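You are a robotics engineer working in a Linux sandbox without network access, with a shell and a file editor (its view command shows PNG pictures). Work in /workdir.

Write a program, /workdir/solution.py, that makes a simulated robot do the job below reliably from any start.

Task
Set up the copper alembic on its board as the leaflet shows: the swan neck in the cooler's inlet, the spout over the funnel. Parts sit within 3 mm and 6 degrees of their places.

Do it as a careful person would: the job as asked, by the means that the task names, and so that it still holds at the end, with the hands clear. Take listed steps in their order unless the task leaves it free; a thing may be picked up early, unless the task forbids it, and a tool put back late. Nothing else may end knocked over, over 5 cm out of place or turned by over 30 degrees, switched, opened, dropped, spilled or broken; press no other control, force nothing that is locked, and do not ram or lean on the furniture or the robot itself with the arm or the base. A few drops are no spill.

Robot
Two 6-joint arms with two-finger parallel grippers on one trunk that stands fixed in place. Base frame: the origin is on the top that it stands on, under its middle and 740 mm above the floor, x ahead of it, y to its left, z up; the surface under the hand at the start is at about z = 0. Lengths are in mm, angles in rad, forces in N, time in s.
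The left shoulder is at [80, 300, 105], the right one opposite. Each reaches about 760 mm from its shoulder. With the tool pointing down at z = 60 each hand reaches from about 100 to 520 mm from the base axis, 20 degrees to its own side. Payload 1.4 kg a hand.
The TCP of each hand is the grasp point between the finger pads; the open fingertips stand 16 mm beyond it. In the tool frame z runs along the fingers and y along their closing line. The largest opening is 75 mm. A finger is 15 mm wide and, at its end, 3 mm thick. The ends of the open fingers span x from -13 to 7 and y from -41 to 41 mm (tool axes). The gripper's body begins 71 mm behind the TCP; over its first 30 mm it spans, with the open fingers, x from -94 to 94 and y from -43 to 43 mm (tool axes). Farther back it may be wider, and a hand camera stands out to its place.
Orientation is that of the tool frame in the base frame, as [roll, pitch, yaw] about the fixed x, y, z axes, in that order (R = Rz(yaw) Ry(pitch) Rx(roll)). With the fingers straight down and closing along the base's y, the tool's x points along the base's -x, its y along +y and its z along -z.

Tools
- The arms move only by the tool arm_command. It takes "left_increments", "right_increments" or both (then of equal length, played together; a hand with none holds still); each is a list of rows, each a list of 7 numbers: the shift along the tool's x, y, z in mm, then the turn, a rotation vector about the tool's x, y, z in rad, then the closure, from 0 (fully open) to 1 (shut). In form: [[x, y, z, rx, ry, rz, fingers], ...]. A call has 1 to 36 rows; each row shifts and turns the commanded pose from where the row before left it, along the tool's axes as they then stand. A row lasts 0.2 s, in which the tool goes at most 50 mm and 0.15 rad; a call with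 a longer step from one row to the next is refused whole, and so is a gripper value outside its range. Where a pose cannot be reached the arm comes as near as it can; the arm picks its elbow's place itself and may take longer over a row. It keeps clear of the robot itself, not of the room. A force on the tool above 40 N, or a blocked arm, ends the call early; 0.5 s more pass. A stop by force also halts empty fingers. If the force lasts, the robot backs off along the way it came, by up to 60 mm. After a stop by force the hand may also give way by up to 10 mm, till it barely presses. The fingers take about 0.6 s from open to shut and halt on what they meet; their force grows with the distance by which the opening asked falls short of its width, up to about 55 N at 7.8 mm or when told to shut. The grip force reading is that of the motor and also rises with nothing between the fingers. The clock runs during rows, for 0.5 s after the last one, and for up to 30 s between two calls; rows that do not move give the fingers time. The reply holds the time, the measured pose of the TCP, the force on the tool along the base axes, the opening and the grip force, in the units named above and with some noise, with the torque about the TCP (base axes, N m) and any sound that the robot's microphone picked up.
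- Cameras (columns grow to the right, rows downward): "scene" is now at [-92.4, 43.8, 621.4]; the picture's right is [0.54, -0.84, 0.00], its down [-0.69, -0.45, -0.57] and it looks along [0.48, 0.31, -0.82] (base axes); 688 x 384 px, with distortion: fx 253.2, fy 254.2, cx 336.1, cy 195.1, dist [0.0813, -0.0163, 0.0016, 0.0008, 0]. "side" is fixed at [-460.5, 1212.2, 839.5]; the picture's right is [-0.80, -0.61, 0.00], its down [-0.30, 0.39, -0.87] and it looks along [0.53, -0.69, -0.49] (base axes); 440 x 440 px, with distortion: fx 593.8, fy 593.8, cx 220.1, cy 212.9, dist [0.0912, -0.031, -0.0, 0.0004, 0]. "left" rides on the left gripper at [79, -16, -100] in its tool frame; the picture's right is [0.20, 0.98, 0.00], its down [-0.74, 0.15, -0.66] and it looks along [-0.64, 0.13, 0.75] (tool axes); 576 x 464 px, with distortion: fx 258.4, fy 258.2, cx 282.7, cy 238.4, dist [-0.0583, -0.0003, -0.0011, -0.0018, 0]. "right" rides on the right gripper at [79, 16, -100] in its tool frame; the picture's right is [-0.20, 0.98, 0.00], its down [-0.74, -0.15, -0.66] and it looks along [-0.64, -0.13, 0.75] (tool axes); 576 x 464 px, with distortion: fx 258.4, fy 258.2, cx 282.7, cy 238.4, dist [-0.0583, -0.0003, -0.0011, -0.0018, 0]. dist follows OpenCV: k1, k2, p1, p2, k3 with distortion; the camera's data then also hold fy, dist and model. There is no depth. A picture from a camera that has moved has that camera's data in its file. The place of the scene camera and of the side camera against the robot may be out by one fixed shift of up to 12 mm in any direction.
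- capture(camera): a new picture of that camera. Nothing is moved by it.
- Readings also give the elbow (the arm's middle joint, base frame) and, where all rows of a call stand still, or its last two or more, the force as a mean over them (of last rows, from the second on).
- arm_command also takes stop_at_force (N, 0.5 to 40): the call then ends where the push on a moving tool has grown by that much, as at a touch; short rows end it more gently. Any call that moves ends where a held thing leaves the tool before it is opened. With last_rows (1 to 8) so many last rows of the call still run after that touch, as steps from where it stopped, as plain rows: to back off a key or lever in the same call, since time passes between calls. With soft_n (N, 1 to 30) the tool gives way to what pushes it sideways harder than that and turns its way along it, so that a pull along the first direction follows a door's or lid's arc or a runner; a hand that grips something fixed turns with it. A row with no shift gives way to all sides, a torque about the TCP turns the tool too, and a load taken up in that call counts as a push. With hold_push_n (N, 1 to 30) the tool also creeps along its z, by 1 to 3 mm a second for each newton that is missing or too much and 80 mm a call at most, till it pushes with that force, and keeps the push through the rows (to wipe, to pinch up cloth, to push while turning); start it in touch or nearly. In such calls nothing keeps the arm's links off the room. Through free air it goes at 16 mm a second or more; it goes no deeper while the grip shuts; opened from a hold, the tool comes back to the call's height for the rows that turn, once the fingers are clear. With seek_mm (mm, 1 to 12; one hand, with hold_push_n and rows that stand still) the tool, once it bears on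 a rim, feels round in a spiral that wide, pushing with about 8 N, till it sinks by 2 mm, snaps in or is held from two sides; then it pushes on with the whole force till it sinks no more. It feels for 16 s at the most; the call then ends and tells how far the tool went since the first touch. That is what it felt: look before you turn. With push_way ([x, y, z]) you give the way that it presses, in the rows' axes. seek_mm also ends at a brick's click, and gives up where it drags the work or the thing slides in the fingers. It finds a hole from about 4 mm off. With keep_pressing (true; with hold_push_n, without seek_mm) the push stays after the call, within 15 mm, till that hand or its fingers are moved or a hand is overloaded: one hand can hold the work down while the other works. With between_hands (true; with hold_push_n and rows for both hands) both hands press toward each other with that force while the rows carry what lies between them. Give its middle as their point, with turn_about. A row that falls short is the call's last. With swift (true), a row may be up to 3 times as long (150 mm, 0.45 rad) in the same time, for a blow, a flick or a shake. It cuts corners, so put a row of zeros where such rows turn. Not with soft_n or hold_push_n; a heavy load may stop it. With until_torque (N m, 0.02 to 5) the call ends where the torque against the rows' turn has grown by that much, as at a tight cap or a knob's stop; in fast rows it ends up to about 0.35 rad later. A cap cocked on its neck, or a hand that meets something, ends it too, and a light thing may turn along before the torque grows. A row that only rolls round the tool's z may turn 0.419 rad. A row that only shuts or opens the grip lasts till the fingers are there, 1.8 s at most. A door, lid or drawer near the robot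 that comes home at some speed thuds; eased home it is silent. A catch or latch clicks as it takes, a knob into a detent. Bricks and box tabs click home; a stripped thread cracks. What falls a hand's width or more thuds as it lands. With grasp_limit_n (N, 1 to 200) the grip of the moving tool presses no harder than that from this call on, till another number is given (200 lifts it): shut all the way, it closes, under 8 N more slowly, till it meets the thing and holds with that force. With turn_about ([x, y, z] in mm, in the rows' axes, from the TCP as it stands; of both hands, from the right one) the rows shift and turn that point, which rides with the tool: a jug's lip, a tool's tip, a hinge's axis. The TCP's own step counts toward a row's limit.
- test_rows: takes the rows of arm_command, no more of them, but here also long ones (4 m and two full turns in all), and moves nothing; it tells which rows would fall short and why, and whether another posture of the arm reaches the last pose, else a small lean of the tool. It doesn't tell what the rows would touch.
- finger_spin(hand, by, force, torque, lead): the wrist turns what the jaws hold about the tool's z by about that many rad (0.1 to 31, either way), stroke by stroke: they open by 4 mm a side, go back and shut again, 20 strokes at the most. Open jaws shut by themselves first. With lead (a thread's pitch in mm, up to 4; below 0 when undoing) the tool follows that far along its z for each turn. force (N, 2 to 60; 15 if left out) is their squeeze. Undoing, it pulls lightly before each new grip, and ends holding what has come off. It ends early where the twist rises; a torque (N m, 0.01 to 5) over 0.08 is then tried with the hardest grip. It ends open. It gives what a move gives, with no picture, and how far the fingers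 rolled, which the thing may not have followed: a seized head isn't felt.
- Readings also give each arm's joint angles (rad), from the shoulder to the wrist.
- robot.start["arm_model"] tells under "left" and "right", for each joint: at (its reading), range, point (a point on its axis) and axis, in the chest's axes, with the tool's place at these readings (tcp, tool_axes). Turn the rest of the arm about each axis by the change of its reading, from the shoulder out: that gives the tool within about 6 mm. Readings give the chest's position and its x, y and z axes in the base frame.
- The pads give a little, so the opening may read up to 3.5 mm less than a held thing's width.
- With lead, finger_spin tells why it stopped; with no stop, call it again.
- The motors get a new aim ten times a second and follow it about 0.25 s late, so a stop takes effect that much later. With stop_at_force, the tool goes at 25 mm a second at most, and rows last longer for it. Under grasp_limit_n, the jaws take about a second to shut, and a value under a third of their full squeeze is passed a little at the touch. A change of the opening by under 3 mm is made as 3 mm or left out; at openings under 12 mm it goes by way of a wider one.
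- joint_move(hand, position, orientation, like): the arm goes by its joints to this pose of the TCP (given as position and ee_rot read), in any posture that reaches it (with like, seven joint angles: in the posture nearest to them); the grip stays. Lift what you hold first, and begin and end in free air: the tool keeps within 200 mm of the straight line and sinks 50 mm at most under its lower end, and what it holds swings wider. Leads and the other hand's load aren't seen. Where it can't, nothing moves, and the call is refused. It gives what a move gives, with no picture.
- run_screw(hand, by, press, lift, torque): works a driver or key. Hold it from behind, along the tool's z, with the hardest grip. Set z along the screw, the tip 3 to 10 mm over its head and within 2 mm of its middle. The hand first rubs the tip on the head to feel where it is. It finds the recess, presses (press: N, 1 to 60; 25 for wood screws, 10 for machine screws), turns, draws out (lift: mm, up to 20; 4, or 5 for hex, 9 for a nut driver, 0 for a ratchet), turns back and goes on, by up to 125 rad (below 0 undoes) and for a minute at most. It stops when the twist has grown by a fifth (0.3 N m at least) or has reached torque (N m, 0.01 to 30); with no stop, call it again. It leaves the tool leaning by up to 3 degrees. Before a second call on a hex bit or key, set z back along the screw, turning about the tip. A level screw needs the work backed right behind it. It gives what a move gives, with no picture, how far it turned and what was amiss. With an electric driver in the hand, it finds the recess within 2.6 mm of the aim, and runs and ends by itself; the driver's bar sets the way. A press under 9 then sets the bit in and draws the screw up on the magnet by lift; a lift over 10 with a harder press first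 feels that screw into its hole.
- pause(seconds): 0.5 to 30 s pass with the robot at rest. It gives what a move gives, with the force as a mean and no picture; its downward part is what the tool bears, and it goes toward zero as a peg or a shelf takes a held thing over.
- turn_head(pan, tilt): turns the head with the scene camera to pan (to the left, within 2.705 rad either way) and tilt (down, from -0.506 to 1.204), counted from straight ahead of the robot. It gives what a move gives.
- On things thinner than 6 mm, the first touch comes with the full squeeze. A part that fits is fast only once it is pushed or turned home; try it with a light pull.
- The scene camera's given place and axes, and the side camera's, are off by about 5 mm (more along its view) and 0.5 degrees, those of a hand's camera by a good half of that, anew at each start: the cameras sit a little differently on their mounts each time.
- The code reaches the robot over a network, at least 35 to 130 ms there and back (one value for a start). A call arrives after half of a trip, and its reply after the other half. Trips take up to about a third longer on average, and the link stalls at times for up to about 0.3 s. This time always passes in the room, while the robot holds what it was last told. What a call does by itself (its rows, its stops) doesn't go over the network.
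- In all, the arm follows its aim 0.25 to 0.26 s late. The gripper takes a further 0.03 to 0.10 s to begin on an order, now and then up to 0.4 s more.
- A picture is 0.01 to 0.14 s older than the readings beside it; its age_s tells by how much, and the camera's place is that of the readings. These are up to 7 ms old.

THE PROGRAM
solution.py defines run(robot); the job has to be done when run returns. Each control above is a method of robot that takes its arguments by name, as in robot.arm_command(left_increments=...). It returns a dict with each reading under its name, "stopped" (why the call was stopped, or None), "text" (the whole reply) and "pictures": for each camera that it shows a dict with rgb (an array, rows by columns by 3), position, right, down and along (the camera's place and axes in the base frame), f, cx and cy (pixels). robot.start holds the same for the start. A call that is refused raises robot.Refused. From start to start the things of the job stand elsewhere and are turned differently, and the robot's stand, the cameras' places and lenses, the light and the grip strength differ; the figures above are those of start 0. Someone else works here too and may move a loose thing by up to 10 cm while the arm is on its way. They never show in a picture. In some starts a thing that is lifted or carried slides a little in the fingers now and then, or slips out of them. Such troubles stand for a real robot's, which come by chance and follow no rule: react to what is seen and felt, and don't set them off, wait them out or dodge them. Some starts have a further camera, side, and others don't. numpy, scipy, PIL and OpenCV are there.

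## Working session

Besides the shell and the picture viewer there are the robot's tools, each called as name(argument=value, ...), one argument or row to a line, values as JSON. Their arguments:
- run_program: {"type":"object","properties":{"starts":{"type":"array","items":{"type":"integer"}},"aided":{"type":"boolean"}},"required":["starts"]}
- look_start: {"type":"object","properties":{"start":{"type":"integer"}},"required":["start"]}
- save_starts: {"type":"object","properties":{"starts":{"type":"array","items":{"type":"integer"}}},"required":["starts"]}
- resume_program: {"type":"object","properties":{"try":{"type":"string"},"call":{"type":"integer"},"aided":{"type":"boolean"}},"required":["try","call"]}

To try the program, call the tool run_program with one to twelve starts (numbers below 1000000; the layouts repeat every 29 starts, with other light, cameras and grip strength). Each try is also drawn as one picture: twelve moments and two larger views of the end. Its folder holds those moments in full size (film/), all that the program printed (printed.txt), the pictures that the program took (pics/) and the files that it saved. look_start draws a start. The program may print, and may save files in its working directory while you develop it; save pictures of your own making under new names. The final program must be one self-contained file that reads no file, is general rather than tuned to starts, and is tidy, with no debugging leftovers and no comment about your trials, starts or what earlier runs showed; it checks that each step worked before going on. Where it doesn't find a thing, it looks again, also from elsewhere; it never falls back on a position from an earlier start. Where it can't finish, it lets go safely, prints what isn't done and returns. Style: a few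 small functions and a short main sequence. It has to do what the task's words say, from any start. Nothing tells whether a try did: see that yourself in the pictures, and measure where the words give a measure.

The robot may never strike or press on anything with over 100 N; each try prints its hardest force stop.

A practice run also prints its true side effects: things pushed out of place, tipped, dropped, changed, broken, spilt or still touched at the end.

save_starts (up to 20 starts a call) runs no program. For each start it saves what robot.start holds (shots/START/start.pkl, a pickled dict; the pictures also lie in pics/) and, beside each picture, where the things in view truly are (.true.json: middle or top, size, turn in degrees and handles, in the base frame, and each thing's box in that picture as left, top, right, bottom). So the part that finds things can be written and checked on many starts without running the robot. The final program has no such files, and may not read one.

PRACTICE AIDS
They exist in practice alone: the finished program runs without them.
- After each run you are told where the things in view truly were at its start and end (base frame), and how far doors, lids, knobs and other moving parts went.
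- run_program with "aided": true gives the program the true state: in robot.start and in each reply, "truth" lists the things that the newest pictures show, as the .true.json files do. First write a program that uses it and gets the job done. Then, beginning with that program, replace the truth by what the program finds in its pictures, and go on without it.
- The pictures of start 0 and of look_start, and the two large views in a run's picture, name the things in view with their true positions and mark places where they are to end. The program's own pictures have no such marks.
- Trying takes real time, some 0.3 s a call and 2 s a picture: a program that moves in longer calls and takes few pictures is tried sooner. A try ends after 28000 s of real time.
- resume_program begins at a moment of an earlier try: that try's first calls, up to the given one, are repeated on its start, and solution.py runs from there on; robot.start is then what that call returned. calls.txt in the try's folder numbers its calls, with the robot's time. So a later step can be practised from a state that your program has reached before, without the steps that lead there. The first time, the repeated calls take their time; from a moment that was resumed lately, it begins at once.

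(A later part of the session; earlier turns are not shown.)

```bash
cd /workdir; cat src/05_picture.py src/06_fit.py
```

```text
# ---------------------------------------------------------------- fitting shapes to the edges in a picture

class Picture:
    def __init__(self, data):
        axes = Rotation.from_matrix(np.c_[data['right'], data['down'], data['along']]).as_matrix()
        self.given, self.rgb = pose(axes, data['position']), data['rgb']
        self.focal, self.centre = np.array([data['f'], data.get('fy', data['f'])]), np.array([data['cx'], data['cy']])
        self.distortion, self.size = data.get('dist', np.zeros(5)), np.array(self.rgb.shape[1::-1])
        self.image = cv2.GaussianBlur(self.rgb.astype('f4'), (0, 0), .6)
        self.blurred = {}

    def project(self, points):
        depth = np.maximum(points[..., 2], 5)
        x, y = points[..., 0] / depth, points[..., 1] / depth
        k1, k2, p1, p2, k3 = self.distortion
        rr = np.minimum(x * x + y * y, 4)
        gain = 1 + rr * (k1 + rr * (k2 + rr * k3))
        bent = [x * gain + 2 * p1 * x * y + p2 * (rr + 2 * x * x), y * gain + p1 * (rr + 2 * y * y) + 2 * p2 * x * y]
        return np.stack(bent, -1) * self.focal + self.centre

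    def shows(self, points):
        pixels = self.project(points)
        return (points[..., 2] > 15) & ((pixels > 3) & (pixels < self.size - 4)).all(-1)

    @cached_property
    def grain(self):
        """The direction of the edges as (cos, sin) of twice their angle, of length 1 on a clear edge."""
        light = np.log(cv2.GaussianBlur(self.image, (0, 0), .7) + 30)
        dx, dy = cv2.Sobel(light, -1, 1, 0) / 8, cv2.Sobel(light, -1, 0, 1) / 8
        xx, yy, xy = (dx * dx).sum(2), (dy * dy).sum(2), (dx * dy).sum(2)
        return np.dstack([xx - yy, 2 * xy]) / (xx + yy + 4e-4 + 1.5 * cv2.GaussianBlur(xx + yy, (0, 0), 2))[..., None] * 2

    def agreement(self, pixels, normals, blur):
        """How well each row of pixels lies on edges with these normals."""
        if blur not in self.blurred:
            self.blurred[blur] = cv2.GaussianBlur(self.grain, (0, 0), blur)
        wanted = np.stack([normals[..., 0] ** 2 - normals[..., 1] ** 2, 2 * normals[..., 0] * normals[..., 1]], -1).astype('f4')
        return (cv2.remap(self.blurred[blur], pixels.astype('f4'), None, cv2.INTER_LINEAR) * wanted).sum(2).mean(1)

    def crossings(self, pixels, normals, reach):
        """Where edges cross the normal through each pixel, and their contrast."""
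        steps, across = np.arange(-reach - 1, reach + 1.1, .5), normals[:, None, ::-1] * (1, -1)
        line = pixels[:, None] + steps[:, None] * normals[:, None]
        colour = sum(cv2.remap(self.image, (line + k * across).astype('f4'), None, cv2.INTER_CUBIC,
                               borderMode=cv2.BORDER_REPLICATE) for k in (-1, 0, 1)) / 3
        slope = norm(colour[:, 2:] - colour[:, :-2])
        before, here, after = slope[:, :-2], slope[:, 1:-1], slope[:, 2:]
        peak = (here > before) & (here >= after)
        where = steps[2:-2] + peak * .25 * (before - after) / np.minimum(before - 2 * here + after, -1e-6)
        return where, peak * here / (colour[:, 2:-2].mean(2) + 30)


def unhidden(points, bodies, margin=0., steps=np.geomspace(1.5, 400, 44)):
    """Which points, in the camera's frame, are not behind any of the (body, pose) pairs."""
    steps = np.minimum(steps, norm(points)[:, None])
    rays = points[:, None] - unit(points)[:, None] * steps[..., None]
    seen = np.ones(len(points), bool)
    for body, T in bodies:
        middle = apply(T, body.middle)
        near = seen & (norm(np.cross(unit(points), middle)) < body.radius + margin) & (norm(points) > norm(middle) - body.radius)
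        if near.any():
            seen[near] = (body.distance(apply(inv(T), rays[near]), margin) > np.minimum(margin, steps[near] / 20) - .12).all(1)
    return seen


def outline(picture, body, T, others=(), spacing=3.):
    """The edges of a body at pose T, in the camera's frame, that the picture should show."""
    eye = inv(T)[:3, 3]
    edges = body.edges(eye, spacing * max(norm(eye - body.middle), 60) / picture.focal[0])
    edges = edges[picture.shows(apply(T, edges[:, POINT]))]
    edges = edges[unhidden(apply(T, edges[:, POINT] + .15 * edges[:, OUTWARD]), [(body, T)], 0, np.arange(1.5, 100, 2.2))]
    return edges[unhidden(apply(T, edges[:, POINT] + .15 * edges[:, OUTWARD]), others, 1.5)]


def linearise(picture, edges, T):
    """The edges' pixels, their outward normals, and the pixels' change with a twist of the pose."""
    points = apply(T, edges[:, POINT])
    pixels = picture.project(points)
    slope = np.stack([(picture.project(points + step / 100) - pixels) * 100 for step in np.eye(3)], -1)
    tangent, outward = [np.einsum('nij,nj->ni', slope, edges[:, k] @ T[:3, :3].T) for k in (TANGENT, OUTWARD)]
    normals = unit(tangent)[:, ::-1] * (1, -1)
    normals *= np.where((normals * outward).sum(1) < 0, -1, 1)[:, None]
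    return pixels, normals, np.concatenate([slope, np.cross(points[:, None], slope)], -1)


def search(picture, pixels, normals, motion, covariance):
    """The few twists, likely under the covariance, that best lay the pixels on edges."""
    values, vectors = np.linalg.eigh(covariance)
    root = vectors * np.sqrt(np.maximum(values, 0))
    _, spans, modes = np.linalg.svd((motion @ root).reshape(-1, 6) / np.sqrt(len(pixels)), full_matrices=False)
    count = max(1, (spans > .4).sum())
    spans, basis = spans[:count], root @ modes[:count].T
    moves = (motion @ basis).reshape(-1, count).T.astype('f4')
    tries = RANDOM.normal(size=(3000 if spans[0] > 4 else 600, count)) * 1.3
    tries[0], blur = 0, np.clip(spans[0] / 4, 1, 4)
    for keep in (20, 20, 20, 8, 5, 3):
        moved = pixels + (tries.astype('f4') @ moves).reshape(len(tries), -1, 2)
        scores = picture.agreement(moved, normals, round(2 * blur) / 2) * np.exp(-.02 * norm(tries) ** 2)
        best, rest = [], tries[np.argsort(-scores)[:400]]
        while len(rest) and len(best) < keep:
            best.append(rest[0])
            rest = rest[norm((rest - rest[0]) * spans) > 1.5 * blur]
        jitter = RANDOM.normal(size=(30, len(best), count)) * np.minimum(.8 * blur / spans, .7)
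        jitter[0] = 0
        tries, blur = (best + jitter).reshape(-1, count), max(1, .7 * blur)
    return np.array(best) @ basis.T


def nearest_crossing(where, contrast, expected, tolerance):
    weights = (contrast > .015) * contrast / (contrast + .05) * np.exp(-.5 * ((where - expected[:, None]) / tolerance) ** 2)
    choice = np.arange(len(where)), weights.argmax(1)
    return where[choice], weights[choice]


@dataclass
class Match:
    """A pose in the camera's frame, the share of its edges that the picture bears out, and their information."""
    T: np.ndarray
    quality: float = 0.
    count: float = 0.
    information: np.ndarray = None


def refine(picture, edges, T, expected, covariance):
    prior = inv(covariance)
    for tolerance in (2., 1.4, 1., .7, .6):
        pixels, normals, motion = linearise(picture, edges, T)
        slope, twist = np.einsum('ni,nij->nj', normals, motion), np.zeros(6)
        crossings, away = picture.crossings(pixels, normals, max(3, int(3 * tolerance))), to_twist(T @ inv(expected))
        for _ in range(4):
            offsets, weights = nearest_crossing(*crossings, slope @ twist, tolerance)
            weights *= edges[:, WEIGHT]
            weighted = slope.T * weights / tolerance ** 2
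            twist = np.linalg.solve(weighted @ slope + prior, weighted @ offsets - prior @ away)
        T = to_pose(twist) @ T
    return Match(T, weights.sum() / edges[:, WEIGHT].sum(), edges[:, WEIGHT].sum(), weighted @ slope)


def track(picture, body, expected, covariance, others=(), usable=None):
    """Fits a body to the picture, starting from its expected pose in the camera's frame."""
    def edges_at(T):
        edges = outline(picture, body, T, others)
        return edges[usable(edges)] if usable else edges

    edges, matches = edges_at(expected), [Match(expected)]
    if len(edges) < 12:
        return matches[0]
    covariance = covariance + np.diag([.1] * 3 + [1e-4] * 3) ** 2
    pixels, normals, motion = linearise(picture, edges, expected)
    doubt = np.sqrt(np.einsum('nij,jk,nik->n', motion, covariance, motion).mean())
    for twist in search(picture, pixels, normals, motion, covariance) if doubt > 1.2 else [np.zeros(6)]:
        match = Match(to_pose(twist) @ expected)
        for _ in range(2 if doubt > 4 else 1):
            edges = edges_at(match.T) if doubt > 1.2 else edges
            match = refine(picture, edges, match.T, expected, covariance) if len(edges) >= 12 else Match(expected)
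        matches.append(match)
    return max(matches, key=lambda match: match.quality)


# ---------------------------------------------------------------- one estimate of the arms' errors and all poses

UNKNOWNS = 900
PLAY = np.array([.0012, .001, .001, .002, .002, .003])
ARM_DOUBT = np.r_[6, 3, 3, .008, .016, .016, .025, .012, .016, .05, .03, .07, .001, .001, .004, .005, [.005] * 6]


@dataclass
class Moment:
    """The joint readings and places at one time, and the (camera, place, pose, information) of all that was seen then."""
    state: dict
    sightings: list = field(default_factory=list)

    def relative(self, camera, place):
        """A place's pose in a camera's frame, and how it changes with the unknowns."""
        (camera, camera_slope), (T, slope) = camera.chain(self.state), place.chain(self.state)
        return inv(camera) @ T, adjoint(inv(camera)) @ (slope - camera_slope)


class Estimate:
    """Least squares over all sightings. The joints' play is an unknown of the newest moment alone."""

    def __init__(self):
        self.x, self.doubt, self.used = np.zeros(UNKNOWNS), np.ones(UNKNOWNS), 0
        self.covariance, self.moments = np.eye(UNKNOWNS), []
        self.old_matrix, self.old_vector = np.zeros((UNKNOWNS, UNKNOWNS)), np.zeros(UNKNOWNS)
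        self.play = self.add(np.r_[PLAY, PLAY])

    def add(self, doubt):
        index = np.arange(self.used, self.used + len(doubt))
        if index[-1] >= UNKNOWNS:
            raise Trouble('too many attempts')
        self.used, self.doubt[index], self.covariance[index, index] = index[-1] + 1, doubt, np.square(doubt)
        return index

    def accumulate(self, moment, matrix, vector):
        if not moment.sightings:
            return
        cameras, places, poses, informations = zip(*moment.sightings)
        expected, slopes = zip(*map(moment.relative, cameras, places))
        slope, weight = np.vstack(slopes), block_diag(*informations)
        target = np.concatenate([to_twist(A @ inv(B)) for A, B in zip(poses, expected)]) + slope @ self.x
        if moment is not self.moments[-1]:
            gain = weight @ slope[:, self.play]
            weight = weight - gain @ np.linalg.solve(np.diag(self.doubt[self.play] ** -2) + slope[:, self.play].T @ gain, gain.T)
            slope[:, self.play] = 0
        active = np.flatnonzero(slope.any(0))
        matrix[np.ix_(active, active)] += slope[:, active].T @ weight @ slope[:, active]
        vector[active] += slope[:, active].T @ weight @ target

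    def solve(self):
        while len(self.moments) > 10:
            self.accumulate(self.moments.pop(0), self.old_matrix, self.old_vector)
        n = self.used
        matrix, vector = self.old_matrix[:n, :n] + np.diag(self.doubt[:n] ** -2), self.old_vector[:n].copy()
        for moment in self.moments:
            self.accumulate(moment, matrix, vector)
        self.covariance[:n, :n] = inv(matrix)
        self.x[:n] = self.covariance[:n, :n] @ vector


class Place:
    """A pose on a parent (None for the table), known to within a doubt for each shift and turn of a pivot on it."""

    def __init__(self, estimate, parent, T, doubt, pivot=np.eye(4)):
        self.estimate, self.parent, self.index = estimate, parent, estimate.add(doubt)
        self.start, self.back = T @ pivot, inv(pivot)

    def local(self):
        return self.start @ to_pose(self.estimate.x[self.index]) @ self.back

    def chain(self, state):
        P, slope = self.parent.chain(state) if self.parent else (np.eye(4), np.zeros((6, UNKNOWNS)))
        slope[:, self.index] += adjoint(P @ self.start @ shift(*self.estimate.x[self.index[:3]]))
        return P @ self.local(), slope


class Head(Place):
    """The scene camera's given pose, with its one unknown shift against the robot."""

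    def chain(self, state):
        T, slope = super().chain(state)
        return T @ state['head'], slope


class Tool:
    """An arm's true kinematics: its foot's pose and its joints' offsets, flex and scale are unknowns."""

    def __init__(self, estimate, hand):
        self.estimate, self.hand, self.index, self.foot = estimate, hand, estimate.add(ARM_DOUBT), shift(60, 300 * SIDE[hand])
        self.play = estimate.play[:6] if hand == 'left' else estimate.play[6:]

    def base(self):
        return self.foot @ to_pose(self.estimate.x[self.index[:6]]) @ inv(self.foot)

    def bending(self, q):
        torques = weight_torques(self.hand, links(self.hand, q))[..., None, :]
        spans = (q - (0, .5, 1.3, 1, 1.57, 0))[..., None, :]
        return np.concatenate([np.eye(6) + 0 * spans, np.eye(6)[:, 1:5] * torques, np.eye(6) * spans], -1)

    def error(self, q):
        return self.bending(q) @ self.estimate.x[self.index[6:]] + self.estimate.x[self.play]

    def frames(self, q):
        return self.base() @ links(self.hand, q + self.error(q))

    def readings(self, T):
        """The joint readings at which the tool is truly at T."""
        true = joint_angles(self.hand, inv(self.base()) @ T)
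        return true - self.error(true - self.error(true))

    def chain(self, state):
        q, sign = state[self.hand], -SIDE[self.hand]
        frames = self.frames(q)
        axes = frames[range(6), :3, (2, 1, 1, 1, 0, 2)] * np.c_[[sign, 1, 1, 1, sign, sign]]
        twists = np.c_[np.cross(frames[[0, 1, 2, 3, 4, 4], :3, 3], axes), axes].T
        slope = np.zeros((6, UNKNOWNS))
        slope[:, self.index], slope[:, self.play] = np.c_[adjoint(self.foot), twists @ self.bending(q)], twists
        return frames[5], slope


def tempered(match, body):
    """A match's information, less what the errors of the shape's model take from it."""
    centre = match.T @ shift(*body.middle)
    ray = np.r_[centre[:3, 3], 0, 0, 0]
    blur = max(.15, .001 * norm(ray))
    floor = adjoint(centre) * np.repeat([blur, max(.002, blur / body.radius / 2)], 3)
    floor = floor @ floor.T + np.outer(ray, ray) * (.003 + blur / body.radius / 4) ** 2
    information = np.linalg.solve(np.eye(6) + match.information @ floor, match.information)
    return (information + information.T) / 2
```

```bash
cd /workdir; cat src/07_arm.py src/08_bench.py
```

```text
# ---------------------------------------------------------------- moving an arm

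MARGIN = 24.


class Blocked(Trouble):
    """The arm was stopped."""


class NoWay(Trouble):
    """There is no free way for the arm."""


def gaps(points, radii, obstacles, table=0.):
    """The least gap between each row of balls and the table or the (body, pose) pairs, up to 40."""
    gap = np.minimum(points[..., 2] - radii - table, 40)
    reach = np.broadcast_to(radii, gap.shape)
    for body, T in obstacles:
        near = norm(points - apply(T, body.middle)) - reach < body.radius + 40
        if near.any():
            gap[near] = np.minimum(gap[near], body.distance(apply(inv(T), points[near]), 40 + radii.max()) - reach[near])
    return gap.min(-1)


class Arm:
    """Poses are true poses of the tool over the table, as far as the estimate knows them; q are joint readings."""

    def __init__(self, bench, hand):
        self.bench, self.hand, self.tool = bench, hand, Tool(bench.estimate, hand)
        mount = inv(self.reading) @ Picture(bench.robot.start['pictures'][hand]).given
        self.camera = Place(bench.estimate, self.tool, mount, [3] * 3 + [.005] * 3)
        self.closure, self.load = 0., None

    @property
    def reading(self):
        turn = Rotation.from_euler('xyz', self.bench.readings[self.hand + '_ee_rot'])
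        return pose(turn.as_matrix(), self.bench.readings[self.hand + '_position'])

    @property
    def q(self):
        return joint_angles(self.hand, self.reading, 1)

    @property
    def pose(self):
        return self.tool.frames(self.q)[5]

    @property
    def width(self):
        return float(self.bench.readings[self.hand + '_width'])

    def bearing(self, point):
        return np.arctan2(point[1] - 300 * SIDE[self.hand], point[0] - 60)

    def play(self, start, poses, **options):
        """Steps the command through poses given as they read, counted from `start`."""
        rows = [[*to_twist(inv(A) @ B).tolist(), self.closure] for A, B in zip([start, *poses], poses)]
        for i in range(0, len(rows), 36):
            self.bench.order('arm_command', **{self.hand + '_increments': rows[i:i + 36]}, **options)
            if self.bench.readings['stopped']:
                raise Blocked(self.bench.readings['stopped'])

    def as_read(self, T):
        q = self.tool.readings(T)
        if slack(q) < -.02:
            raise NoWay('out of reach')
        return links(self.hand, q)[5]

    def glide(self, T, step=10., gain=1.):
        """Goes straight to a pose, or this share of the way."""
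        start = self.reading
        way = to_twist(inv(start) @ self.as_read(T)) * gain
        self.play(start, between(start, start @ to_pose(way), 1 + int(max(norm(way[:3]) / step, norm(way[3:]) / .06))))

    def settle(self, T, tolerance, points, tries=8):
        """Corrects the joints' friction until these points of the tool are where T has them."""
        for _ in range(tries):
            error = (apply(T, points) - apply(self.pose, points)) * (1, 1, .5)
            if norm(error).max() < tolerance and norm(to_twist(inv(self.pose) @ T)[3:]) < .015:
                return
            self.glide(T, 6, 1 if norm(error).max() > 6 else .7)

    def over(self, T):
        """Joint readings well above a pose; the tool leans if the wrist cannot keep it as it is."""
        q = self.tool.readings(np.array([shift(z=height) @ T for height in (25, 15, 5, 0)]))
        q[:, 3] = np.clip(q[:, 3], q[:, 3] - .12, HIGHEST[3] - .04)
        return q[np.argmax(slack(q) > .03)]

    def set_fingers(self, width, **options):
        self.closure = float(np.clip(1 - width / OPENING, 0, 1))
        self.play(np.eye(4), [np.eye(4)] * 3, **options)

    def balls(self, q, width):
        """The centres and radii of balls that cover the arm, and of those that cover the hand."""
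        frames, hand = self.tool.frames(q), hand_balls(self.hand, round(width))
        arm = np.concatenate([apply(frames[link], balls[:, :3]) for link, balls in ARM_BALLS.items()], -2)
        return (arm, np.concatenate([balls[:, 3] for balls in ARM_BALLS.values()])), (apply(frames[5], hand[:, :3]), hand[:, 3])

    def clearance(self, q, obstacles, width=None, load=None):
        """The least gap at each row of joint readings; a load is a (body, pose in the hand) pair."""
        arm, hand = self.balls(q, self.width if width is None else width)
        gap = np.minimum(gaps(*arm, obstacles + TRUNK[:1]), gaps(*hand, obstacles + TRUNK))
        if load:
            points = apply(self.tool.frames(q)[5] @ load[1], load[0].skin)
            gap = np.minimum(gap, gaps(points, np.zeros(1), obstacles + TRUNK))
        return gap

    def bodies(self, q):
        """The arm at these joint readings as (body, pose) pairs."""
        frames = self.tool.frames(q)
        line = [frames[1][:3, 3], frames[2][:3, 3], apply(frames[2], (-60, 0, 40)), frames[3][:3, 3], frames[4][:3, 3]]
        wrist = [apply(frames[3], (-62, 0, 74)), frames[4][:3, 3]]
        return [(Body(Pipe('dark', 46, line), Pipe('dark', 44, wrist)), shift()), (hand_body(self.hand), frames[5]), (fingers(round(self.width)), frames[5])]

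    def route(self, goal):
        """Joint readings between which the way is straight and free."""
        start, obstacles = self.q, self.bench.obstacles(self, self.load)
        load = self.load and (self.load.body, self.load.place.local())
        ends = np.array([start, goal])
        room = self.clearance(ends, obstacles, load=load)

        def upright(q):
            return (self.tool.frames(q)[5] @ load[1])[:, 2, 2] if load else np.ones(len(q))

        def free(a, b):
            q = np.linspace(a, b, 2 + int(np.abs(b - a).max() / .03))
            needed = np.minimum(MARGIN, (room - 3 + 50 * norm((q[:, None] - ends)[..., :3])).min(1))
            return (slack(q).min() > min(.1, slack(ends).min() - .01) and upright(q).min() > upright(ends).min() - .2
                    and (self.clearance(q, obstacles, load=load) > needed).all())

        return shortened(connection(start, goal, free), free)

    def travel(self, goal):
        """Goes to joint readings by a free way."""
        way = self.route(goal)
        for a, b in zip(way, way[1:]):
            fine = links(self.hand, np.linspace(a, b, 21))[5]
            steps = np.array([to_twist(inv(A) @ B) for A, B in zip(fine, fine[1:])]) * 20
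            count = 2 + int(max(norm(steps[:, :3]).max() / 36, norm(steps[:, 3:]).max() / .11))
            share = np.r_[.25, 1:count, count - .25, count] / count
            self.play(self.reading, links(self.hand, a + np.outer(share, b - a))[5])


def connection(start, goal, free):
    """Grows a tree of free ways from either end until they meet."""
    if free(start, goal):
        return [start, goal]
    trees = [[start]], [[goal]]
    for attempt in range(500):
        via = start + np.clip(RANDOM.uniform(-.3, 1.3), 0, 1) * (goal - start)
        via = via + (RANDOM.normal(size=6) - (0, .8, .5, -.8, 0, 0)) * RANDOM.uniform(.03, min(.6, .15 + attempt / 100))
        if slack(via) < .1 or via[2] < .55 or not free(via, via):
            continue
        nearest = [sorted(tree, key=lambda way: norm(way[-1] - via))[:3] for tree in trees]
        ways = [next((way for way in near if free(way[-1], via)), None) for near in nearest]
        if all(ways):
            return ways[0] + [via] + ways[1][::-1]
        for tree, way in zip(trees, ways):
            tree += [way + [via]] if way else []
    raise NoWay('no free way')


def shortened(way, free):
    for i in range(len(way) - 2, 0, -1):
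        if free(way[i - 1], way[i + 1]):
            del way[i]
    return way
# ---------------------------------------------------------------- what is known of the things, and looking at them

STANDING = np.array([1, 1, .001, .0002, .0002, .012])
SEATED = np.array([.7, .7, .5, .008, .008, .02])
HELD = np.array([.8, .5, .8, .012, .025, .012])
SLIDING = np.array([2, .4, 2, .01, .04, .01])
CONVINCING = .36


class Missing(Trouble):
    """A thing is not where it was last seen."""


class Thing:
    """Something on the table. Its place is on the table, on another thing or in a hand, or None while it is not known."""

    def __init__(self, name):
        self.name, self.kind, self.body = name, KINDS[name], KINDS[name].body
        self.place = self.wander = self.pivot = None

    def chain(self, state):
        return state[self].chain(state)

    def put(self, estimate, parent, T, doubt, wander, pivot=np.eye(4)):
        """Gives it a new place; `wander` is how far it may shift there between two looks."""
        self.place, self.wander, self.pivot = Place(estimate, parent, T, doubt, pivot), wander, pivot


@dataclass
class Shot:
    """A picture, its camera and moment, and the robot as (body, pose in the camera's frame) pairs."""
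    picture: Picture
    camera: Place
    moment: Moment
    robot: list

    @property
    def pose(self):
        return self.camera.chain(self.moment.state)[0]


class Bench:
    def __init__(self, robot):
        self.robot, self.readings, self.estimate = robot, dict(robot.start), Estimate()
        self.things = {name: Thing(name) for name in KINDS}
        self.arms = [Arm(self, hand) for hand in SIDE]
        head = Head(self.estimate, None, np.eye(4), [7] * 3 + [1e-4] * 3)
        self.camera, self.moment = Place(self.estimate, head, np.eye(4), [4, 4, 7] + [.008] * 3), None

    def order(self, control, **arguments):
        try:
            self.readings, self.moment = getattr(self.robot, control)(**arguments), None
        except self.robot.Refused as refusal:
            raise Blocked(str(refusal)) from refusal

    def known(self):
        return [thing for thing in self.things.values() if thing.place]

    def other(self, arm):
        return self.arms[arm is self.arms[0]]

    def state(self):
        return {arm.hand: arm.q for arm in self.arms} | {thing: thing.place for thing in self.known()}

    def pose(self, thing):
        return thing.chain(self.state())[0]

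    def bodies(self, *left_out):
        state = self.state()
        return [(thing.body, thing.chain(state)[0]) for thing in self.known() if thing not in left_out]

    def obstacles(self, arm, *left_out):
        return self.bodies(*left_out) + self.other(arm).bodies(self.other(arm).q)

    def robot_from(self, camera, arm=None):
        """The robot as it hides things from a camera at this pose, the scene camera or an arm's."""
        own = [(body, inv(arm.camera.local())) for body in (fingers(round(arm.width, 1)), PALM)] if arm else []
        rest = TRUNK + [part for other in self.arms if other is not arm for part in other.bodies(other.q)]
        return own + [(body, inv(camera) @ T) for body, T in rest if arm or body is not POST]

    def shoot(self, arm=None):
        name, camera = (arm.hand, arm.camera) if arm else ('scene', self.camera)
        picture = Picture(self.robot.capture(camera=name)['pictures'][name])
        if not self.moment:
            self.moment = Moment(self.state())
            self.estimate.moments.append(self.moment)
            self.estimate.solve()
        self.moment.state.update(self.state() if arm else self.state() | {'head': picture.given})
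        return Shot(picture, camera, self.moment, self.robot_from(camera.chain(self.moment.state)[0], arm))

    def hiding(self, shot, thing):
        """What may hide a thing in a shot, as (body, pose in the camera's frame) pairs."""
        back = inv(shot.pose)
        return shot.robot + [(body, back @ T) for body, T in self.bodies(thing)]

    def learn_mount(self, arm, shot):
        """Finds how the camera sits on the hand from the outlines of the open fingers."""
        def usable(edges):
            return (edges[:, RIM] > 0) & (edges[:, 2] > -35) & (np.abs(edges[:, TANGENT][:, 2]) > .3)

        expected, slope = shot.moment.relative(arm.camera, arm.tool)
        match = track(shot.picture, fingers(OPENING), expected, slope @ self.estimate.covariance @ slope.T, usable=usable)
        if match.quality > .5:
            shot.moment.sightings.append((arm.camera, arm.tool, match.T, tempered(match, fingers(OPENING)) / 4))
            self.estimate.solve()

    def sight(self, shot, thing, slip=1):
        """Fits a thing to a shot and takes the result into the estimate; None if it is not in view."""
        expected, slope = shot.moment.relative(shot.camera, thing)
        covariance = slope @ self.estimate.covariance @ slope.T
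        swing = adjoint(expected @ thing.pivot) * thing.wander * slip
        match = track(shot.picture, thing.body, expected, 2 * covariance + swing @ swing.T, self.hiding(shot, thing))
        if match.count < 25 or match.quality < CONVINCING:
            return None if match.count < 25 else False
        information, surprise = tempered(match, thing.body), to_twist(match.T @ inv(expected))
        if surprise @ np.linalg.solve(np.eye(6) + information @ covariance, information) @ surprise > 25:
            thing.put(self.estimate, thing.place.parent, thing.place.local(), 2 * slip * thing.wander, thing.wander, thing.pivot)
            shot.moment.state[thing] = thing.place
        shot.moment.sightings.append((shot.camera, thing, match.T, information))
        self.estimate.solve()
        return True

    def look(self, arms, things):
        """Looks at things with these arms' cameras; raises if one that they should show is not there."""
        shots = [self.shoot(arm) for arm in arms]
        for thing in things:
            for slip in (1, 5):
                seen = [self.sight(shot, thing, slip) for shot in shots]
                if any(seen) or False not in seen:
                    break
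            else:
                raise Missing(thing)

    def view(self, arm, points, reach, unlike=(), ignored=(), avoided=()):
        """Brings an arm's camera to where it sees these points well, from a direction unlike the given ones."""
        count, middle, mount = 4000, points.mean(0), arm.camera.local()
        turns = aim(arm.bearing(middle) + RANDOM.uniform(-1.4, 1.4, count), RANDOM.uniform(-.2, 1.7, count)) @ spin('z', RANDOM.uniform(-2, 2, count))
        distance = reach * RANDOM.uniform(1, 1.5, count) ** 2
        rays = unit(RANDOM.uniform((-.4, -.55, 1), (.4, -.25, 1), (count, 3))) * distance[:, None]
        poses = shift(*middle) @ turns
        poses[:, :3, 3] = np.einsum('nij,nj->ni', poses[:, :3], np.c_[-apply(mount, rays), np.ones(count)])
        q, cameras = arm.tool.readings(poses), poses @ mount
        ways = unit(cameras[:, :3, 3] - middle)
        novelty = np.min([np.sqrt(1 - (ways @ way) ** 2) for way in unlike] + [np.ones(count)], axis=0)
        merit = (slack(q) > .12) * novelty * np.sqrt(reach / distance) * np.clip(ways[:, 2] + .5, 0, 1)
        usable = np.argsort(-merit)[:min(400, np.count_nonzero(merit))]
        usable = usable[arm.clearance(q[usable], self.obstacles(arm, arm.load) + list(avoided)) > 32][:40]

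        def rating(i):
            hiding = self.robot_from(cameras[i], arm) + [(body, inv(cameras[i]) @ T) for body, T in self.bodies(*ignored)]
            return merit[i] * unhidden(apply(inv(cameras[i]), points), hiding, 3).mean() ** 2

        for best in sorted(usable, key=rating, reverse=True)[:3]:
            with suppress(NoWay):
                arm.travel(q[best])
                return ways[best]
        raise NoWay('no place from which to look')
```

```bash
cd /workdir; cat src/10_plan.py src/11_handle.py; cat dev/aid.py dev/asm.py dev/rep.py dev/pics.py dev/plantest.py dev/build.py
```

```text
# ---------------------------------------------------------------- choosing a grasp

TILTS, TURNS = np.radians(np.r_[-14:42:7, 42:63:3.5, 63:99:7]), 36
PAD = np.array([-2.5, 0, 3])
STANDOFF, RETREAT = 45., 26.


@dataclass
class Plan:
    """An arm, its grip and grasp, the part's turn about its own axis at the goal, and the spare spot if that is the goal."""
    merit: float
    arm: Arm
    grip: Grip
    grasp: np.ndarray
    turn: float
    spot: np.ndarray


def seat_of(bench, thing):
    """A part's place: on its support as that stands, and turned as the board is."""
    position = apply(bench.pose(bench.things[thing.kind.support]), thing.kind.seat)
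    return pose(bench.pose(bench.things['board'])[:3, :3], position)


class Grasps:
    """An arm's poses in a part's frame, a row for each grip and tilt and a column for each turn about the part's axis."""

    def __init__(self, bench, arm, thing, grips, poses):
        self.bench, self.arm, self.thing, self.grips = bench, arm, thing, grips
        self.poses = spin('z', np.arange(TURNS) * 2 * np.pi / TURNS) @ np.array(poses)[:, None]
        self.free = np.ones(self.poses.shape[:2], bool)

    @classmethod
    def possible(cls, bench, arm, thing):
        """All grasps that the part's own shape leaves room for. One turn points straight from the arm to the seat."""
        seat = seat_of(bench, thing)
        straight = spin('z', arm.bearing(seat[:3, 3]) - heading(seat))
        rows = [(grip, straight @ shift(0, grip.y, grip.z) @ aim(0., tilt) @ shift(*-PAD)) for grip in thing.kind.grips for tilt in TILTS]
        grasps = cls(bench, arm, thing, *zip(*rows))
        for grip, poses, free in zip(grasps.grips, grasps.poses, grasps.free):
            for width, back in ((grip.width + 8, 0), (grip.opening, 0), (grip.opening, 14), (grip.opening, 28)):
                balls = hand_balls(arm.hand, round(width))
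                points = apply(poses[:TURNS if thing.kind.symmetry else 1] @ shift(z=-back), balls[:, :3])
                free &= (thing.body.distance(points, 36) - balls[:, 3]).min(-1) > 1
        return grasps

    def merits(self, T, rise, standoff):
        """How good each grasp is for taking or leaving the part at pose T; 0 if it is impossible."""
        tools, obstacles, merit = T @ self.poses, self.bench.bodies(self.thing), np.zeros(self.free.shape)
        q = self.arm.tool.readings(np.array([tools, tools @ shift(z=-standoff), shift(z=rise) @ tools]))
        room = slack(q).min(0)
        for grip in set(self.grips):
            good = self.free & (room > .04) & np.array([[other is grip] for other in self.grips])
            if good.any():
                gap = self.arm.clearance(q[:, good].reshape(-1, 6), obstacles, grip.opening).reshape(3, -1)
                gap = np.min([gap[0], gap[1] - 2, gap[2] - 2], axis=0)
                awkward = .5 * np.abs(lean(tools[good] @ spin('y', np.pi)) - .45) + .15 * norm(q[0, good, 4:] - (np.pi / 2, 0))
                merit[good] = grip.merit * (gap > 2) * np.sqrt(np.clip(gap / 22, 0, 1) * np.minimum(room[good] / .3, 1)) * np.exp(-awkward)
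        return merit

    def pairing(self, taking, leaving, spot=None):
        """The grasp that serves best at both ends."""
        steps = range(0, TURNS, TURNS // (self.thing.kind.symmetry or TURNS))
        merit = np.array([np.sqrt(taking * np.roll(leaving, -step, -1)) for step in steps])
        step, row, column = np.unravel_index(merit.argmax(), merit.shape)
        return Plan(merit.max(), self.arm, self.grips[row], self.poses[row, column], steps[step] * 2 * np.pi / TURNS, spot)


def spare_spots(bench, thing):
    """Poses in which a part could stand free on the table, between the other things."""
    spread = [bench.pose(other)[1, 3] for other in bench.known() if other.kind.support] + [-250, 100]
    x, y = RANDOM.uniform(140, 480, 300), RANDOM.uniform(min(spread), max(spread), 300)
    poses = np.array([shift(*spot) for spot in zip(x, y)]) @ spin('z', RANDOM.uniform(-np.pi, np.pi, 300)) @ thing.kind.rest
    shadow = apply(poses, thing.body.skin) * (1, 1, 0) + (0, 0, 15)
    return list(poses[gaps(shadow, np.zeros(1), bench.bodies(thing) + TRUNK, -np.inf) > 28])


def plan_carry(bench, thing, earlier=None):
    """The best way to bring a part to its seat, or else to a spot from which there is a good way.
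    With the earlier plan, the part is in that plan's hand."""
    def rated(choices, *where):
        return [grasps.merits(*where) for grasps in choices]

    def best(choices, taking, leaving, spot=None):
        return max((grasps.pairing(*ends, spot) for grasps, *ends in zip(choices, taking, leaving)), key=lambda plan: plan.merit)

    later, goal = [Grasps.possible(bench, arm, thing) for arm in bench.arms], (seat_of(bench, thing), thing.kind.depth + 7, RETREAT)
    now = [Grasps(bench, earlier.arm, thing, [earlier.grip], [inv(thing.place.local())])] if earlier else later
    here = [np.eye(1, TURNS)] if earlier else rated(now, bench.pose(thing), thing.kind.depth + 14, STANDOFF)
    seat = rated(later, *goal)
    plan, bound = best(now, here, rated(now, *goal) if earlier else seat), .55 * (np.max(here) * np.max(seat)) ** .25
    enough = .3 * bound if earlier else .8 * bound
    spots = [earlier.spot] if earlier and earlier.spot is not None else []
    for spot in spots + (spare_spots(bench, thing)[:30] if thing.kind.rest is not None else []):
        if plan.merit >= enough:
            break
        there = rated(later, spot, 30, STANDOFF)
        first = best(now, here, rated(now, spot, 30, RETREAT) if earlier else there, spot)
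        first.merit = .55 * np.sqrt(first.merit * best(later, there, seat).merit)
        plan = max(plan, first, key=lambda plan: plan.merit)
    if not plan.merit:
        raise NoWay(f'no grasp brings the {thing.name} to its place')
    return plan
# ---------------------------------------------------------------- taking a part and setting it down

def approach(bench, thing, plan):
    """Brings the open fingers round a part, looking at it on the way."""
    arm, planned = plan.arm, bench.pose(thing)

    def tool(back):
        return bench.pose(thing) @ plan.grasp @ shift(z=-back)

    def check():
        bench.look([arm], [thing])
        if norm(apply(bench.pose(thing), thing.body.middle) - apply(planned, thing.body.middle)) > 8:
            raise Trouble(f'the {thing.name} needs another grasp')

    arm.set_fingers(plan.grip.opening)
    arm.travel(arm.tool.readings(tool(STANDOFF)))
    for back in (20, 0):
        check()
        arm.glide(tool(back), 7)
        arm.settle(tool(back), .8, [PAD])


def take(bench, thing, plan):
    arm, pad = plan.arm, shift(*PAD)
    approach(bench, thing, plan)
    offset = to_twist(inv(arm.pose @ pad) @ bench.pose(thing) @ plan.grasp @ pad) * (1, 0, 1, 0, 1, 1)
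    arm.set_fingers(0, grasp_limit_n=thing.kind.squeeze)
    if abs(arm.width + 1 - plan.grip.width) > 4.5:
        raise Trouble(f'the fingers missed the {thing.name}')
    thing.put(bench.estimate, arm.tool, pad @ to_pose(offset) @ inv(plan.grasp @ pad), HELD, SLIDING, plan.grasp @ pad)
    arm.load = thing
    arm.glide(shift(z=thing.kind.depth + 14) @ arm.pose, 5)
    bench.look([arm], [thing])


class Landing:
    """A held part on its way down to its seat, or to a spot on the table."""

    def __init__(self, bench, plan):
        self.bench, self.plan, self.arm, self.thing = bench, plan, plan.arm, plan.arm.load
        self.support = bench.things[self.thing.kind.support] if plan.spot is None else None
        self.depth, self.watchers = self.thing.kind.depth if self.support else 0., [self.arm]

    def goal(self):
        return (seat_of(self.bench, self.thing) if self.support else self.plan.spot) @ spin('z', self.plan.turn)

    def tool(self, height):
        return shift(z=height) @ self.goal() @ inv(self.thing.place.local())

    def feet(self):
        return apply(self.thing.place.local(), self.thing.kind.feet)

    def offset(self):
        """How far the part's feet are to the side of their places, and how high above them."""
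        error = apply(self.arm.pose, self.feet()) - apply(self.tool(0), self.feet())
        return norm(error[:, :2]).max(), error[:, 2].mean()

    def look(self):
        below = [self.bench.things['board'], self.support] if self.support else []
        self.bench.look(self.watchers, dict.fromkeys(below + [self.thing]))

    def call_watcher(self):
        """Has the other hand's camera look on from the side, if it can get there."""
        watcher, body = self.bench.other(self.arm), self.thing.body
        foot = body.skin[body.skin[:, 2] < self.depth + 12]
        points = apply(shift(z=self.depth) @ self.goal(), foot[::1 + len(foot) // 30])
        own_way = unit(self.arm.camera.chain(self.bench.state())[0][:3, 3] - points.mean(0))
        stops = self.arm.tool.readings(np.array([self.tool(0), self.tool(0) @ shift(z=-RETREAT)]))
        with suppress(NoWay):
            self.bench.view(watcher, points, 130 + np.ptp(points, axis=0).max() / 2, [own_way], [self.thing, self.support],
                            [part for q in stops for part in self.arm.bodies(q)])
            self.watchers.append(watcher)

    def lower(self, target):
        """Goes down to this height in short steps; False if the part bears on something before."""
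        height, lag = self.offset()[1], 0.
        while height > target + .4 and lag < 3.5:
            step = min(height - target, 2.5 if height > self.depth - 3 else 5)
            self.arm.glide(shift(z=-step) @ between(self.arm.pose, self.tool(height), 2)[0], 2)
            lag, height = max(0, .9 * lag + step - height + self.offset()[1]), self.offset()[1]
        if lag >= 3.5:
            self.arm.glide(shift(z=lag - 1) @ self.arm.pose)
        return lag < 3.5

    def steer(self):
        """Lines the part up over its place by sight and lowers it in."""
        for attempt in range(12):
            self.look()
            side, height = self.offset()
            print('      side %.2f height %.2f' % (side, height), len(self.watchers))
            if height > self.depth + 8 or (height > self.depth - 2 and height > 2 and side > .7 + attempt / 10):
                self.arm.settle(self.tool(self.depth + 3), .4, self.feet())
            elif height > 2.5:
                self.lower(1.5)
            else:
                self.arm.settle(self.tool(min(height, 1.)), .4, self.feet(), 3)
                self.lower(-.2)
                return
        raise Trouble(f'the {self.thing.name} does not go in')


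def set_down(bench, plan):
    landing = Landing(bench, plan)
    plan.arm.travel(plan.arm.over(landing.tool(landing.depth + 7)))
    if landing.support:
        landing.call_watcher()
    landing.steer()
    print('      before release', landing.offset())
    let_go(bench, plan.arm, landing.support)
    landing.look()


def let_go(bench, arm, support):
    thing = arm.load
    local = inv(bench.pose(support)) @ bench.pose(thing) if support else bench.pose(thing)
    arm.set_fingers(min(OPENING, arm.width + 16))
    thing.put(bench.estimate, support, local, 2 * SEATED, SEATED)
    arm.load = None
    arm.glide(arm.pose @ shift(z=-RETREAT), 6)
# dev-only helpers
import pickle,time
np.set_printoptions(suppress=True,linewidth=200,precision=2)
TRUE={'still board':'board','spirit burner':'burner','burner tripod':'tripod','copper pot':'pot','herb sieve':'sieve','herb column':'column','cooler pillar':'pillar','receiver bottle':'bottle','small funnel':'funnel','coil cooler':'cooler','swan neck helmet':'helmet','still thermometer':'thermometer','leaflet':'leaflet','helmet rest':'helmet rest','glass rest':'glass rest'}
MIDDLE={'cooler':(0,-15.8,50),'helmet':(60,0,26.5)}
def true_poses(truth):
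    out={}
    for t in truth or ():
        n=TRUE.get(t['name'])
        if t['name']=='stepped side' and t['tilt']==0: out['other kit']=shift(430,t['centre'][1])
        if n is None or n in out: continue
        if n=='leaflet' and t['centre'][1]>560: continue
        m=MIDDLE.get(n,(0,0,t['size'][2]/2))
        T=shift(*t['centre'])@spin('z',np.radians(t['yaw']))@spin('y',-np.radians(t['tilt'])*(n=='helmet'))@shift(*-np.array(m,float))
        if t['tilt']==0: T[2,3]=t['foot_top_z'][0]+13*(n=='helmet')
        out[n]=T
    return out
class Spy:
    """wraps the robot; logs pictures and keeps the newest truth"""
    def __init__(s,robot): s.r=robot; s.start=robot.start; s.Refused=robot.Refused; s.log=[]; s.last=dict(robot.start); s.truth=true_poses(robot.start.get('truth')); s.tag=''; s.calls=0
    def __getattr__(s,name):
        def call(**k):
            r=getattr(s.r,name)(**k); s.calls+=1
            if r.get('truth'): s.truth.update(true_poses(r['truth']))
            if name=='capture': s.log.append((s.tag,k['camera'],{a:b for a,b in {**s.last,**r}.items() if a not in('text','arm_model')}))
            else:
                s.last=r;odd=[l for l in r['text'].split('\n') if not l.startswith(('clock','left_','right_','chest','head','truth','left joints','right joints'))]
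                if odd and any(odd): print('   [%d %s]'%(s.calls,s.tag),' | '.join(odd)[:260])
            return r
        return call
    def save(s): pickle.dump((s.start,s.log),open('log.pkl','wb'))
def seed(b,spy,names=None):
    for n,T in spy.truth.items():
        if names is None or n in names:
            loose=n in('pillar','funnel','thermometer','helmet') or lean(T)>.2
            b.things[n].put(b.estimate,None,T,STANDING if not loose else np.array((1,1,.7,.02,.02,.012)),STANDING if not loose else SEATED)
def park(b):
    for a in b.arms[::-1]:
        if norm(a.q-PARKED)>.15: a.travel(PARKED)
def start_aided(spy,views=(260,220,190)):
    b=Bench(spy);seed(b,spy);park(b)
    for pan in (-.5,.5,0): b.order('turn_head',pan=pan,tilt=.9); spy.tag='survey'; spy.capture(camera='scene')
    seed(b,spy);B=b.things['board']
    for a in b.arms:
        seen=[]
        for d in views:
            try: seen.append(b.view(a,apply(b.pose(B),B.body.skin[::40]),d,seen,[B]))
            except NoWay as e: print(e); continue
            spy.tag='board';old=spy.truth['board'];shot=b.shoot(a)
            if norm(to_twist(inv(old)@spy.truth['board']))>1: seed(b,spy,['board']);shot.moment.state[B]=B.place;print('board moved')
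            b.learn_mount(a,shot)
            if not b.sight(shot,B): print('board not seen')
        a.travel(PARKED)
    return b
def show(T): return to_twist(T)*(1,1,1,57.3,57.3,57.3)
def run(robot):
    spy=Spy(robot)
    try:
        b=start_aided(spy);B=b.things['board']
        for n in ORDER:
            t=b.things[n];t0=time.time();plan=None
            for attempt in range(5):
                try:
                    if not any(a.load for a in b.arms):
                        plan=plan_carry(b,t);spy.tag='take '+n;take(b,t,plan)
                    plan=plan_carry(b,t,plan);spy.tag='put '+n;set_down(b,plan)
                    if plan.spot is None:
                        print(n,plan.arm.hand,'merit %.2f'%plan.merit,'est',show(inv(seat_of(b,t))@b.pose(t)),'true in board',(inv(spy.truth['board'])@spy.truth[n])[:3,3],'calls',spy.calls,'%.0fs'%(time.time()-t0))
                    else: print(n,'spot')
                    for a in (b.other(plan.arm),plan.arm): a.travel(PARKED)
                    if plan.spot is None: break
                except Trouble as e:
                    m=e.args[0];print('TROUBLE',n,type(e).__name__,getattr(m,'name',m))
                    if 'left the tool' in str(e): return
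                    park(b);spy.tag='again';spy.capture(camera='scene')
                    if isinstance(e,Missing) and not any(a.load is m for a in b.arms): seed(b,spy,[m.name])
            else: return
        spy.tag='end';spy.capture(camera='scene')
        print([(t['name'][-6:],t['foot_top_z'],t['tilt']) for t in spy.log[-1][2]['truth']])
    finally: spy.save()
import sys,pickle,os; sys.path.insert(0,'/workdir/dev')
from sol import *; from sheet import *
exec(open('/workdir/dev/aid.py').read())
class Fake:
    def __init__(s,st): s.start=st
    def capture(s,camera): return s.now
def draw(im,pic,body,T,k,col=(0,255,255),others=(),off=(0,0),sp=2.):
    e=outline(pic,body,T,others,sp)
    for u in pic.project(apply(T,e[:,POINT])): cv2.circle(im,tuple(((u-off+.5)*k-.5).round().astype(int)),0,col,-1)
def crop(pic,body,T,size=400,others=(),tag='',over=True,pad=1.15,gamma=1):
    u=pic.project(apply(T,body.skin));lo,hi=u.min(0),u.max(0);c=(lo+hi)/2;r=(hi-lo).max()/2*pad+4;k=size/(2*r);off=c-r
    im=cv2.warpAffine(pic.rgb,np.array([[k,0,(.5-off[0])*k-.5],[0,k,(.5-off[1])*k-.5]]),(size,size),flags=cv2.INTER_CUBIC)
    if gamma!=1: im=(255*(im/255)**gamma).astype('u1')
    if over: draw(im,pic,body,T,k,others=others,off=off,sp=max(.8,4/k))
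    return lab(im[::-1,::-1],tag)
SEATZ=dict(burner=15,tripod=11,pot=83,sieve=159,column=166,pillar=9,bottle=15,funnel=55,cooler=113,helmet=214,thermometer=248)
def replay(path):
    """calibrates on the board and the seated parts; returns the views with their poses"""
    st,log=pickle.load(open(path,'rb'));f=Fake(st);b=Bench(f);arms={a.hand:a for a in b.arms};truth=true_poses(st['truth']);views=[];seated=[];B=b.things['board']
    for i,(tag,cam,r) in enumerate(log):
        truth.update(true_poses(r.get('truth')))
        if cam not in arms: continue
        if not B.place: B.put(b.estimate,None,truth['board'],STANDING,STANDING*.01)
        n=tag.split()[-1];a=arms[cam];b.readings=f.now=r;b.moment=None
        now=[m for m in ORDER[:ORDER.index(n)]] if n in ORDER else []
        if n in ORDER and tag.startswith('put') and r['left_grip_force']<3 and r['right_grip_force']<3 and abs(truth[n][2,3]-SEATZ[n])<1: now.append(n)
        for m in now:
            if m not in seated:
                seated.append(m);L=inv(truth['board'])@truth[m];L[2,3]=SEATZ[m];b.things[m].put(b.estimate,B,L,np.array([1,1,.01,1e-4,1e-4,.02]),STANDING*.01)
        if not tag.startswith(('put','board')): continue
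        shot=b.shoot(a)
        if n in ORDER and n not in now: shot.robot.append((KINDS[n].body,inv(shot.pose)@truth[n]))
        if tag=='board': b.learn_mount(a,shot)
        seen=[m for m in ['board']+now if b.sight(shot,b.things[m])]
        if len(seen)>1: views.append(dict(i=i,tag=tag,data=r['pictures'][cam],T=shot.moment.relative(a.camera,B)[0],others={m:b.hiding(shot,b.things[m]) for m in seen}))
    return views,{m:b.things[m].place.local() for m in seated}
def elev(v): 
    e=inv(v['T'])[:3,3]-KINDS[v['tag']].body.middle; return np.degrees(np.arcsin(unit(e)[2]))
def wcrop(pic,body,T,others,size=400,tag='',gamma=.8):
    u=pic.project(apply(T,body.skin));lo,hi=u.min(0),u.max(0);c=(lo+hi)/2;r=(hi-lo).max()/2*1.12+4;k=size/(2*r);off=c-r
    im=cv2.warpAffine(pic.rgb,np.array([[k,0,(.5-off[0])*k-.5],[0,k,(.5-off[1])*k-.5]]),(size,size),flags=cv2.INTER_CUBIC);im=(255*(im/255)**gamma).astype('u1')
    E=outline(pic,body,T,others,max(1,6/k))
    if len(E):
        uv,n,J=linearise(pic,E,T);y,w=nearest_crossing(*pic.crossings(uv,n,3),np.zeros(len(E)),.6)
        for p,ww in zip(uv,w): cv2.circle(im,tuple(((p-off+.5)*k-.5).round().astype(int)),1,(0,255,0) if ww>.4 else (255,255,0) if ww>.15 else (255,0,255),-1)
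    return lab(im[::-1,::-1],tag)
def bodies(o): return [(KINDS[x].body if isinstance(x,str) else x,T) for x,T in o]
"""python dev/pics.py RUN tagprefix [cols] [scale] [first:last]: contact sheet of logged pictures"""
import sys,pickle; sys.path.insert(0,'/workdir/dev')
from sheet import *
st,log=pickle.load(open(f'/workdir/runs/{sys.argv[1]}/log.pkl','rb'))
ims=[lab(r['pictures'][c]['rgb'][::-1,::-1] if c in('left','right') else r['pictures'][c]['rgb'],f'{i} {t} {c}') for i,(t,c,r) in enumerate(log) if any(t.startswith(p) for p in sys.argv[2].split(','))]
if len(sys.argv)>5: ims=ims[slice(*[int(x) if x else None for x in sys.argv[5].split(':')])]
sheet(ims,int(sys.argv[3]) if len(sys.argv)>3 else 4,'/tmp/a.png',float(sys.argv[4]) if len(sys.argv)>4 else .7)
import sys; sys.path.insert(0,'/workdir/dev')
from rep import *
tr=pickle.load(open('truth.pkl','rb'))

for s in map(int,sys.argv[1:]) if sys.argv[1:] else range(29):
    st=pickle.load(open(f'shots/{s}/start.pkl','rb'));b=Bench(Fake(st));t0=time.time()
    for a in b.arms:
        T=links(a.hand,PARKED)[5];b.readings[a.hand+'_position']=T[:3,3];b.readings[a.hand+'_ee_rot']=Rotation.from_matrix(T[:3,:3]).as_euler('xyz')
    P=true_poses([d[s] for d in tr.values() if s in d]);y=P['board'][1,3]
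    P.setdefault('leaflet',shift(590,y+20)@spin('z',-np.pi/2));P.setdefault('other kit',shift(430,round((y+500)/50)*50+15))
    d=P['thermometer'][:3,3]-P['funnel'][:3,3];P.setdefault('glass rest',shift(*(P['funnel'][:2,3]+d[:2]/2))@spin('z',np.arctan2(d[1],d[0])))
    P.setdefault('helmet rest',shift(*P['pillar'][:2,3])@spin('z',heading(P['pillar']))@shift(-55))
    for n,T in P.items(): b.things[n].put(b.estimate,None,T,STANDING,STANDING)
    out=[]
    for n in ORDER:
        t=b.things[n];p=plan_carry(b,t);out.append(f"{p.arm.hand[0]}{np.degrees(lean(p.grasp@spin('y',np.pi))):2.0f}:{p.merit:.2f}{chr(32 if p.spot is None else 42)}" if p.merit else '   ---   ')
        t.put(b.estimate,None,seat_of(b,t),STANDING,STANDING)
    print('%2d'%s,*out,'%.0fs'%(time.time()-t0))
"""python dev/build.py [extra.py]: joins src/*.py into dev/sol.py; solution.py = that (+ extra dev file)."""
import sys,glob
text='\n\n'.join(open(f).read().rstrip('\n')+'\n' for f in sorted(glob.glob('/workdir/src/[0-9]*.py')))
open('/workdir/dev/sol.py','w').write(text)
if len(sys.argv)>1 and sys.argv[1]!='-':
    open('/workdir/solution.py','w').write(text+''.join('\n\n'+open(f).read() for f in sys.argv[1:] if f!='final'))
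```

```bash
cd /workdir; export OMP_NUM_THREADS=1; python dev/pics.py 011_start17 survey 2 1.0 2>&1 | tail -2; cp /tmp/a.png /tmp/b.png; python - <<'E'
import pickle
st,log=pickle.load(open('runs/011_start17/log.pkl','rb'))
print([(t,c) for t,c,r in log][:8])
E
python dev/pics.py 015_start0 survey 2 1.0; cat dev/sheet.py; ls runs
```

```text
[('survey', 'scene'), ('survey', 'scene'), ('survey', 'scene'), ('board', 'left'), ('board', 'left'), ('board', 'left'), ('board', 'left'), ('board', 'left')]
import pickle,sys,numpy as np,cv2
def sheet(ims,cols,path,scale=1):
    h=max(i.shape[0] for i in ims);w=max(i.shape[1] for i in ims)
    W=np.zeros((h*((len(ims)+cols-1)//cols),w*cols,3),np.uint8)
    for k,i in enumerate(ims): W[(k//cols)*h:(k//cols)*h+i.shape[0],(k%cols)*w:(k%cols)*w+i.shape[1]]=i
    if scale!=1: W=cv2.resize(W,None,fx=scale,fy=scale,interpolation=cv2.INTER_AREA if scale<1 else cv2.INTER_CUBIC)
    cv2.imwrite(path,W[...,::-1])
def lab(im,t):
    im=np.ascontiguousarray(im).copy();cv2.putText(im,t,(3,14),0,0.5,(0,0,0),3);cv2.putText(im,t,(3,14),0,0.5,(255,255,0),1);return im
002_start1
004_start0
005_start0
006_start0
007_start0
008_start14
008_start17
008_start19
008_start26
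009_start17
010_start0
010_start9
011_start17
011_start19
011_start26
012_start19
012_start5
013_start5
014_start0
014_start19
015_start0
015_start19
015_start5
016_start19
```

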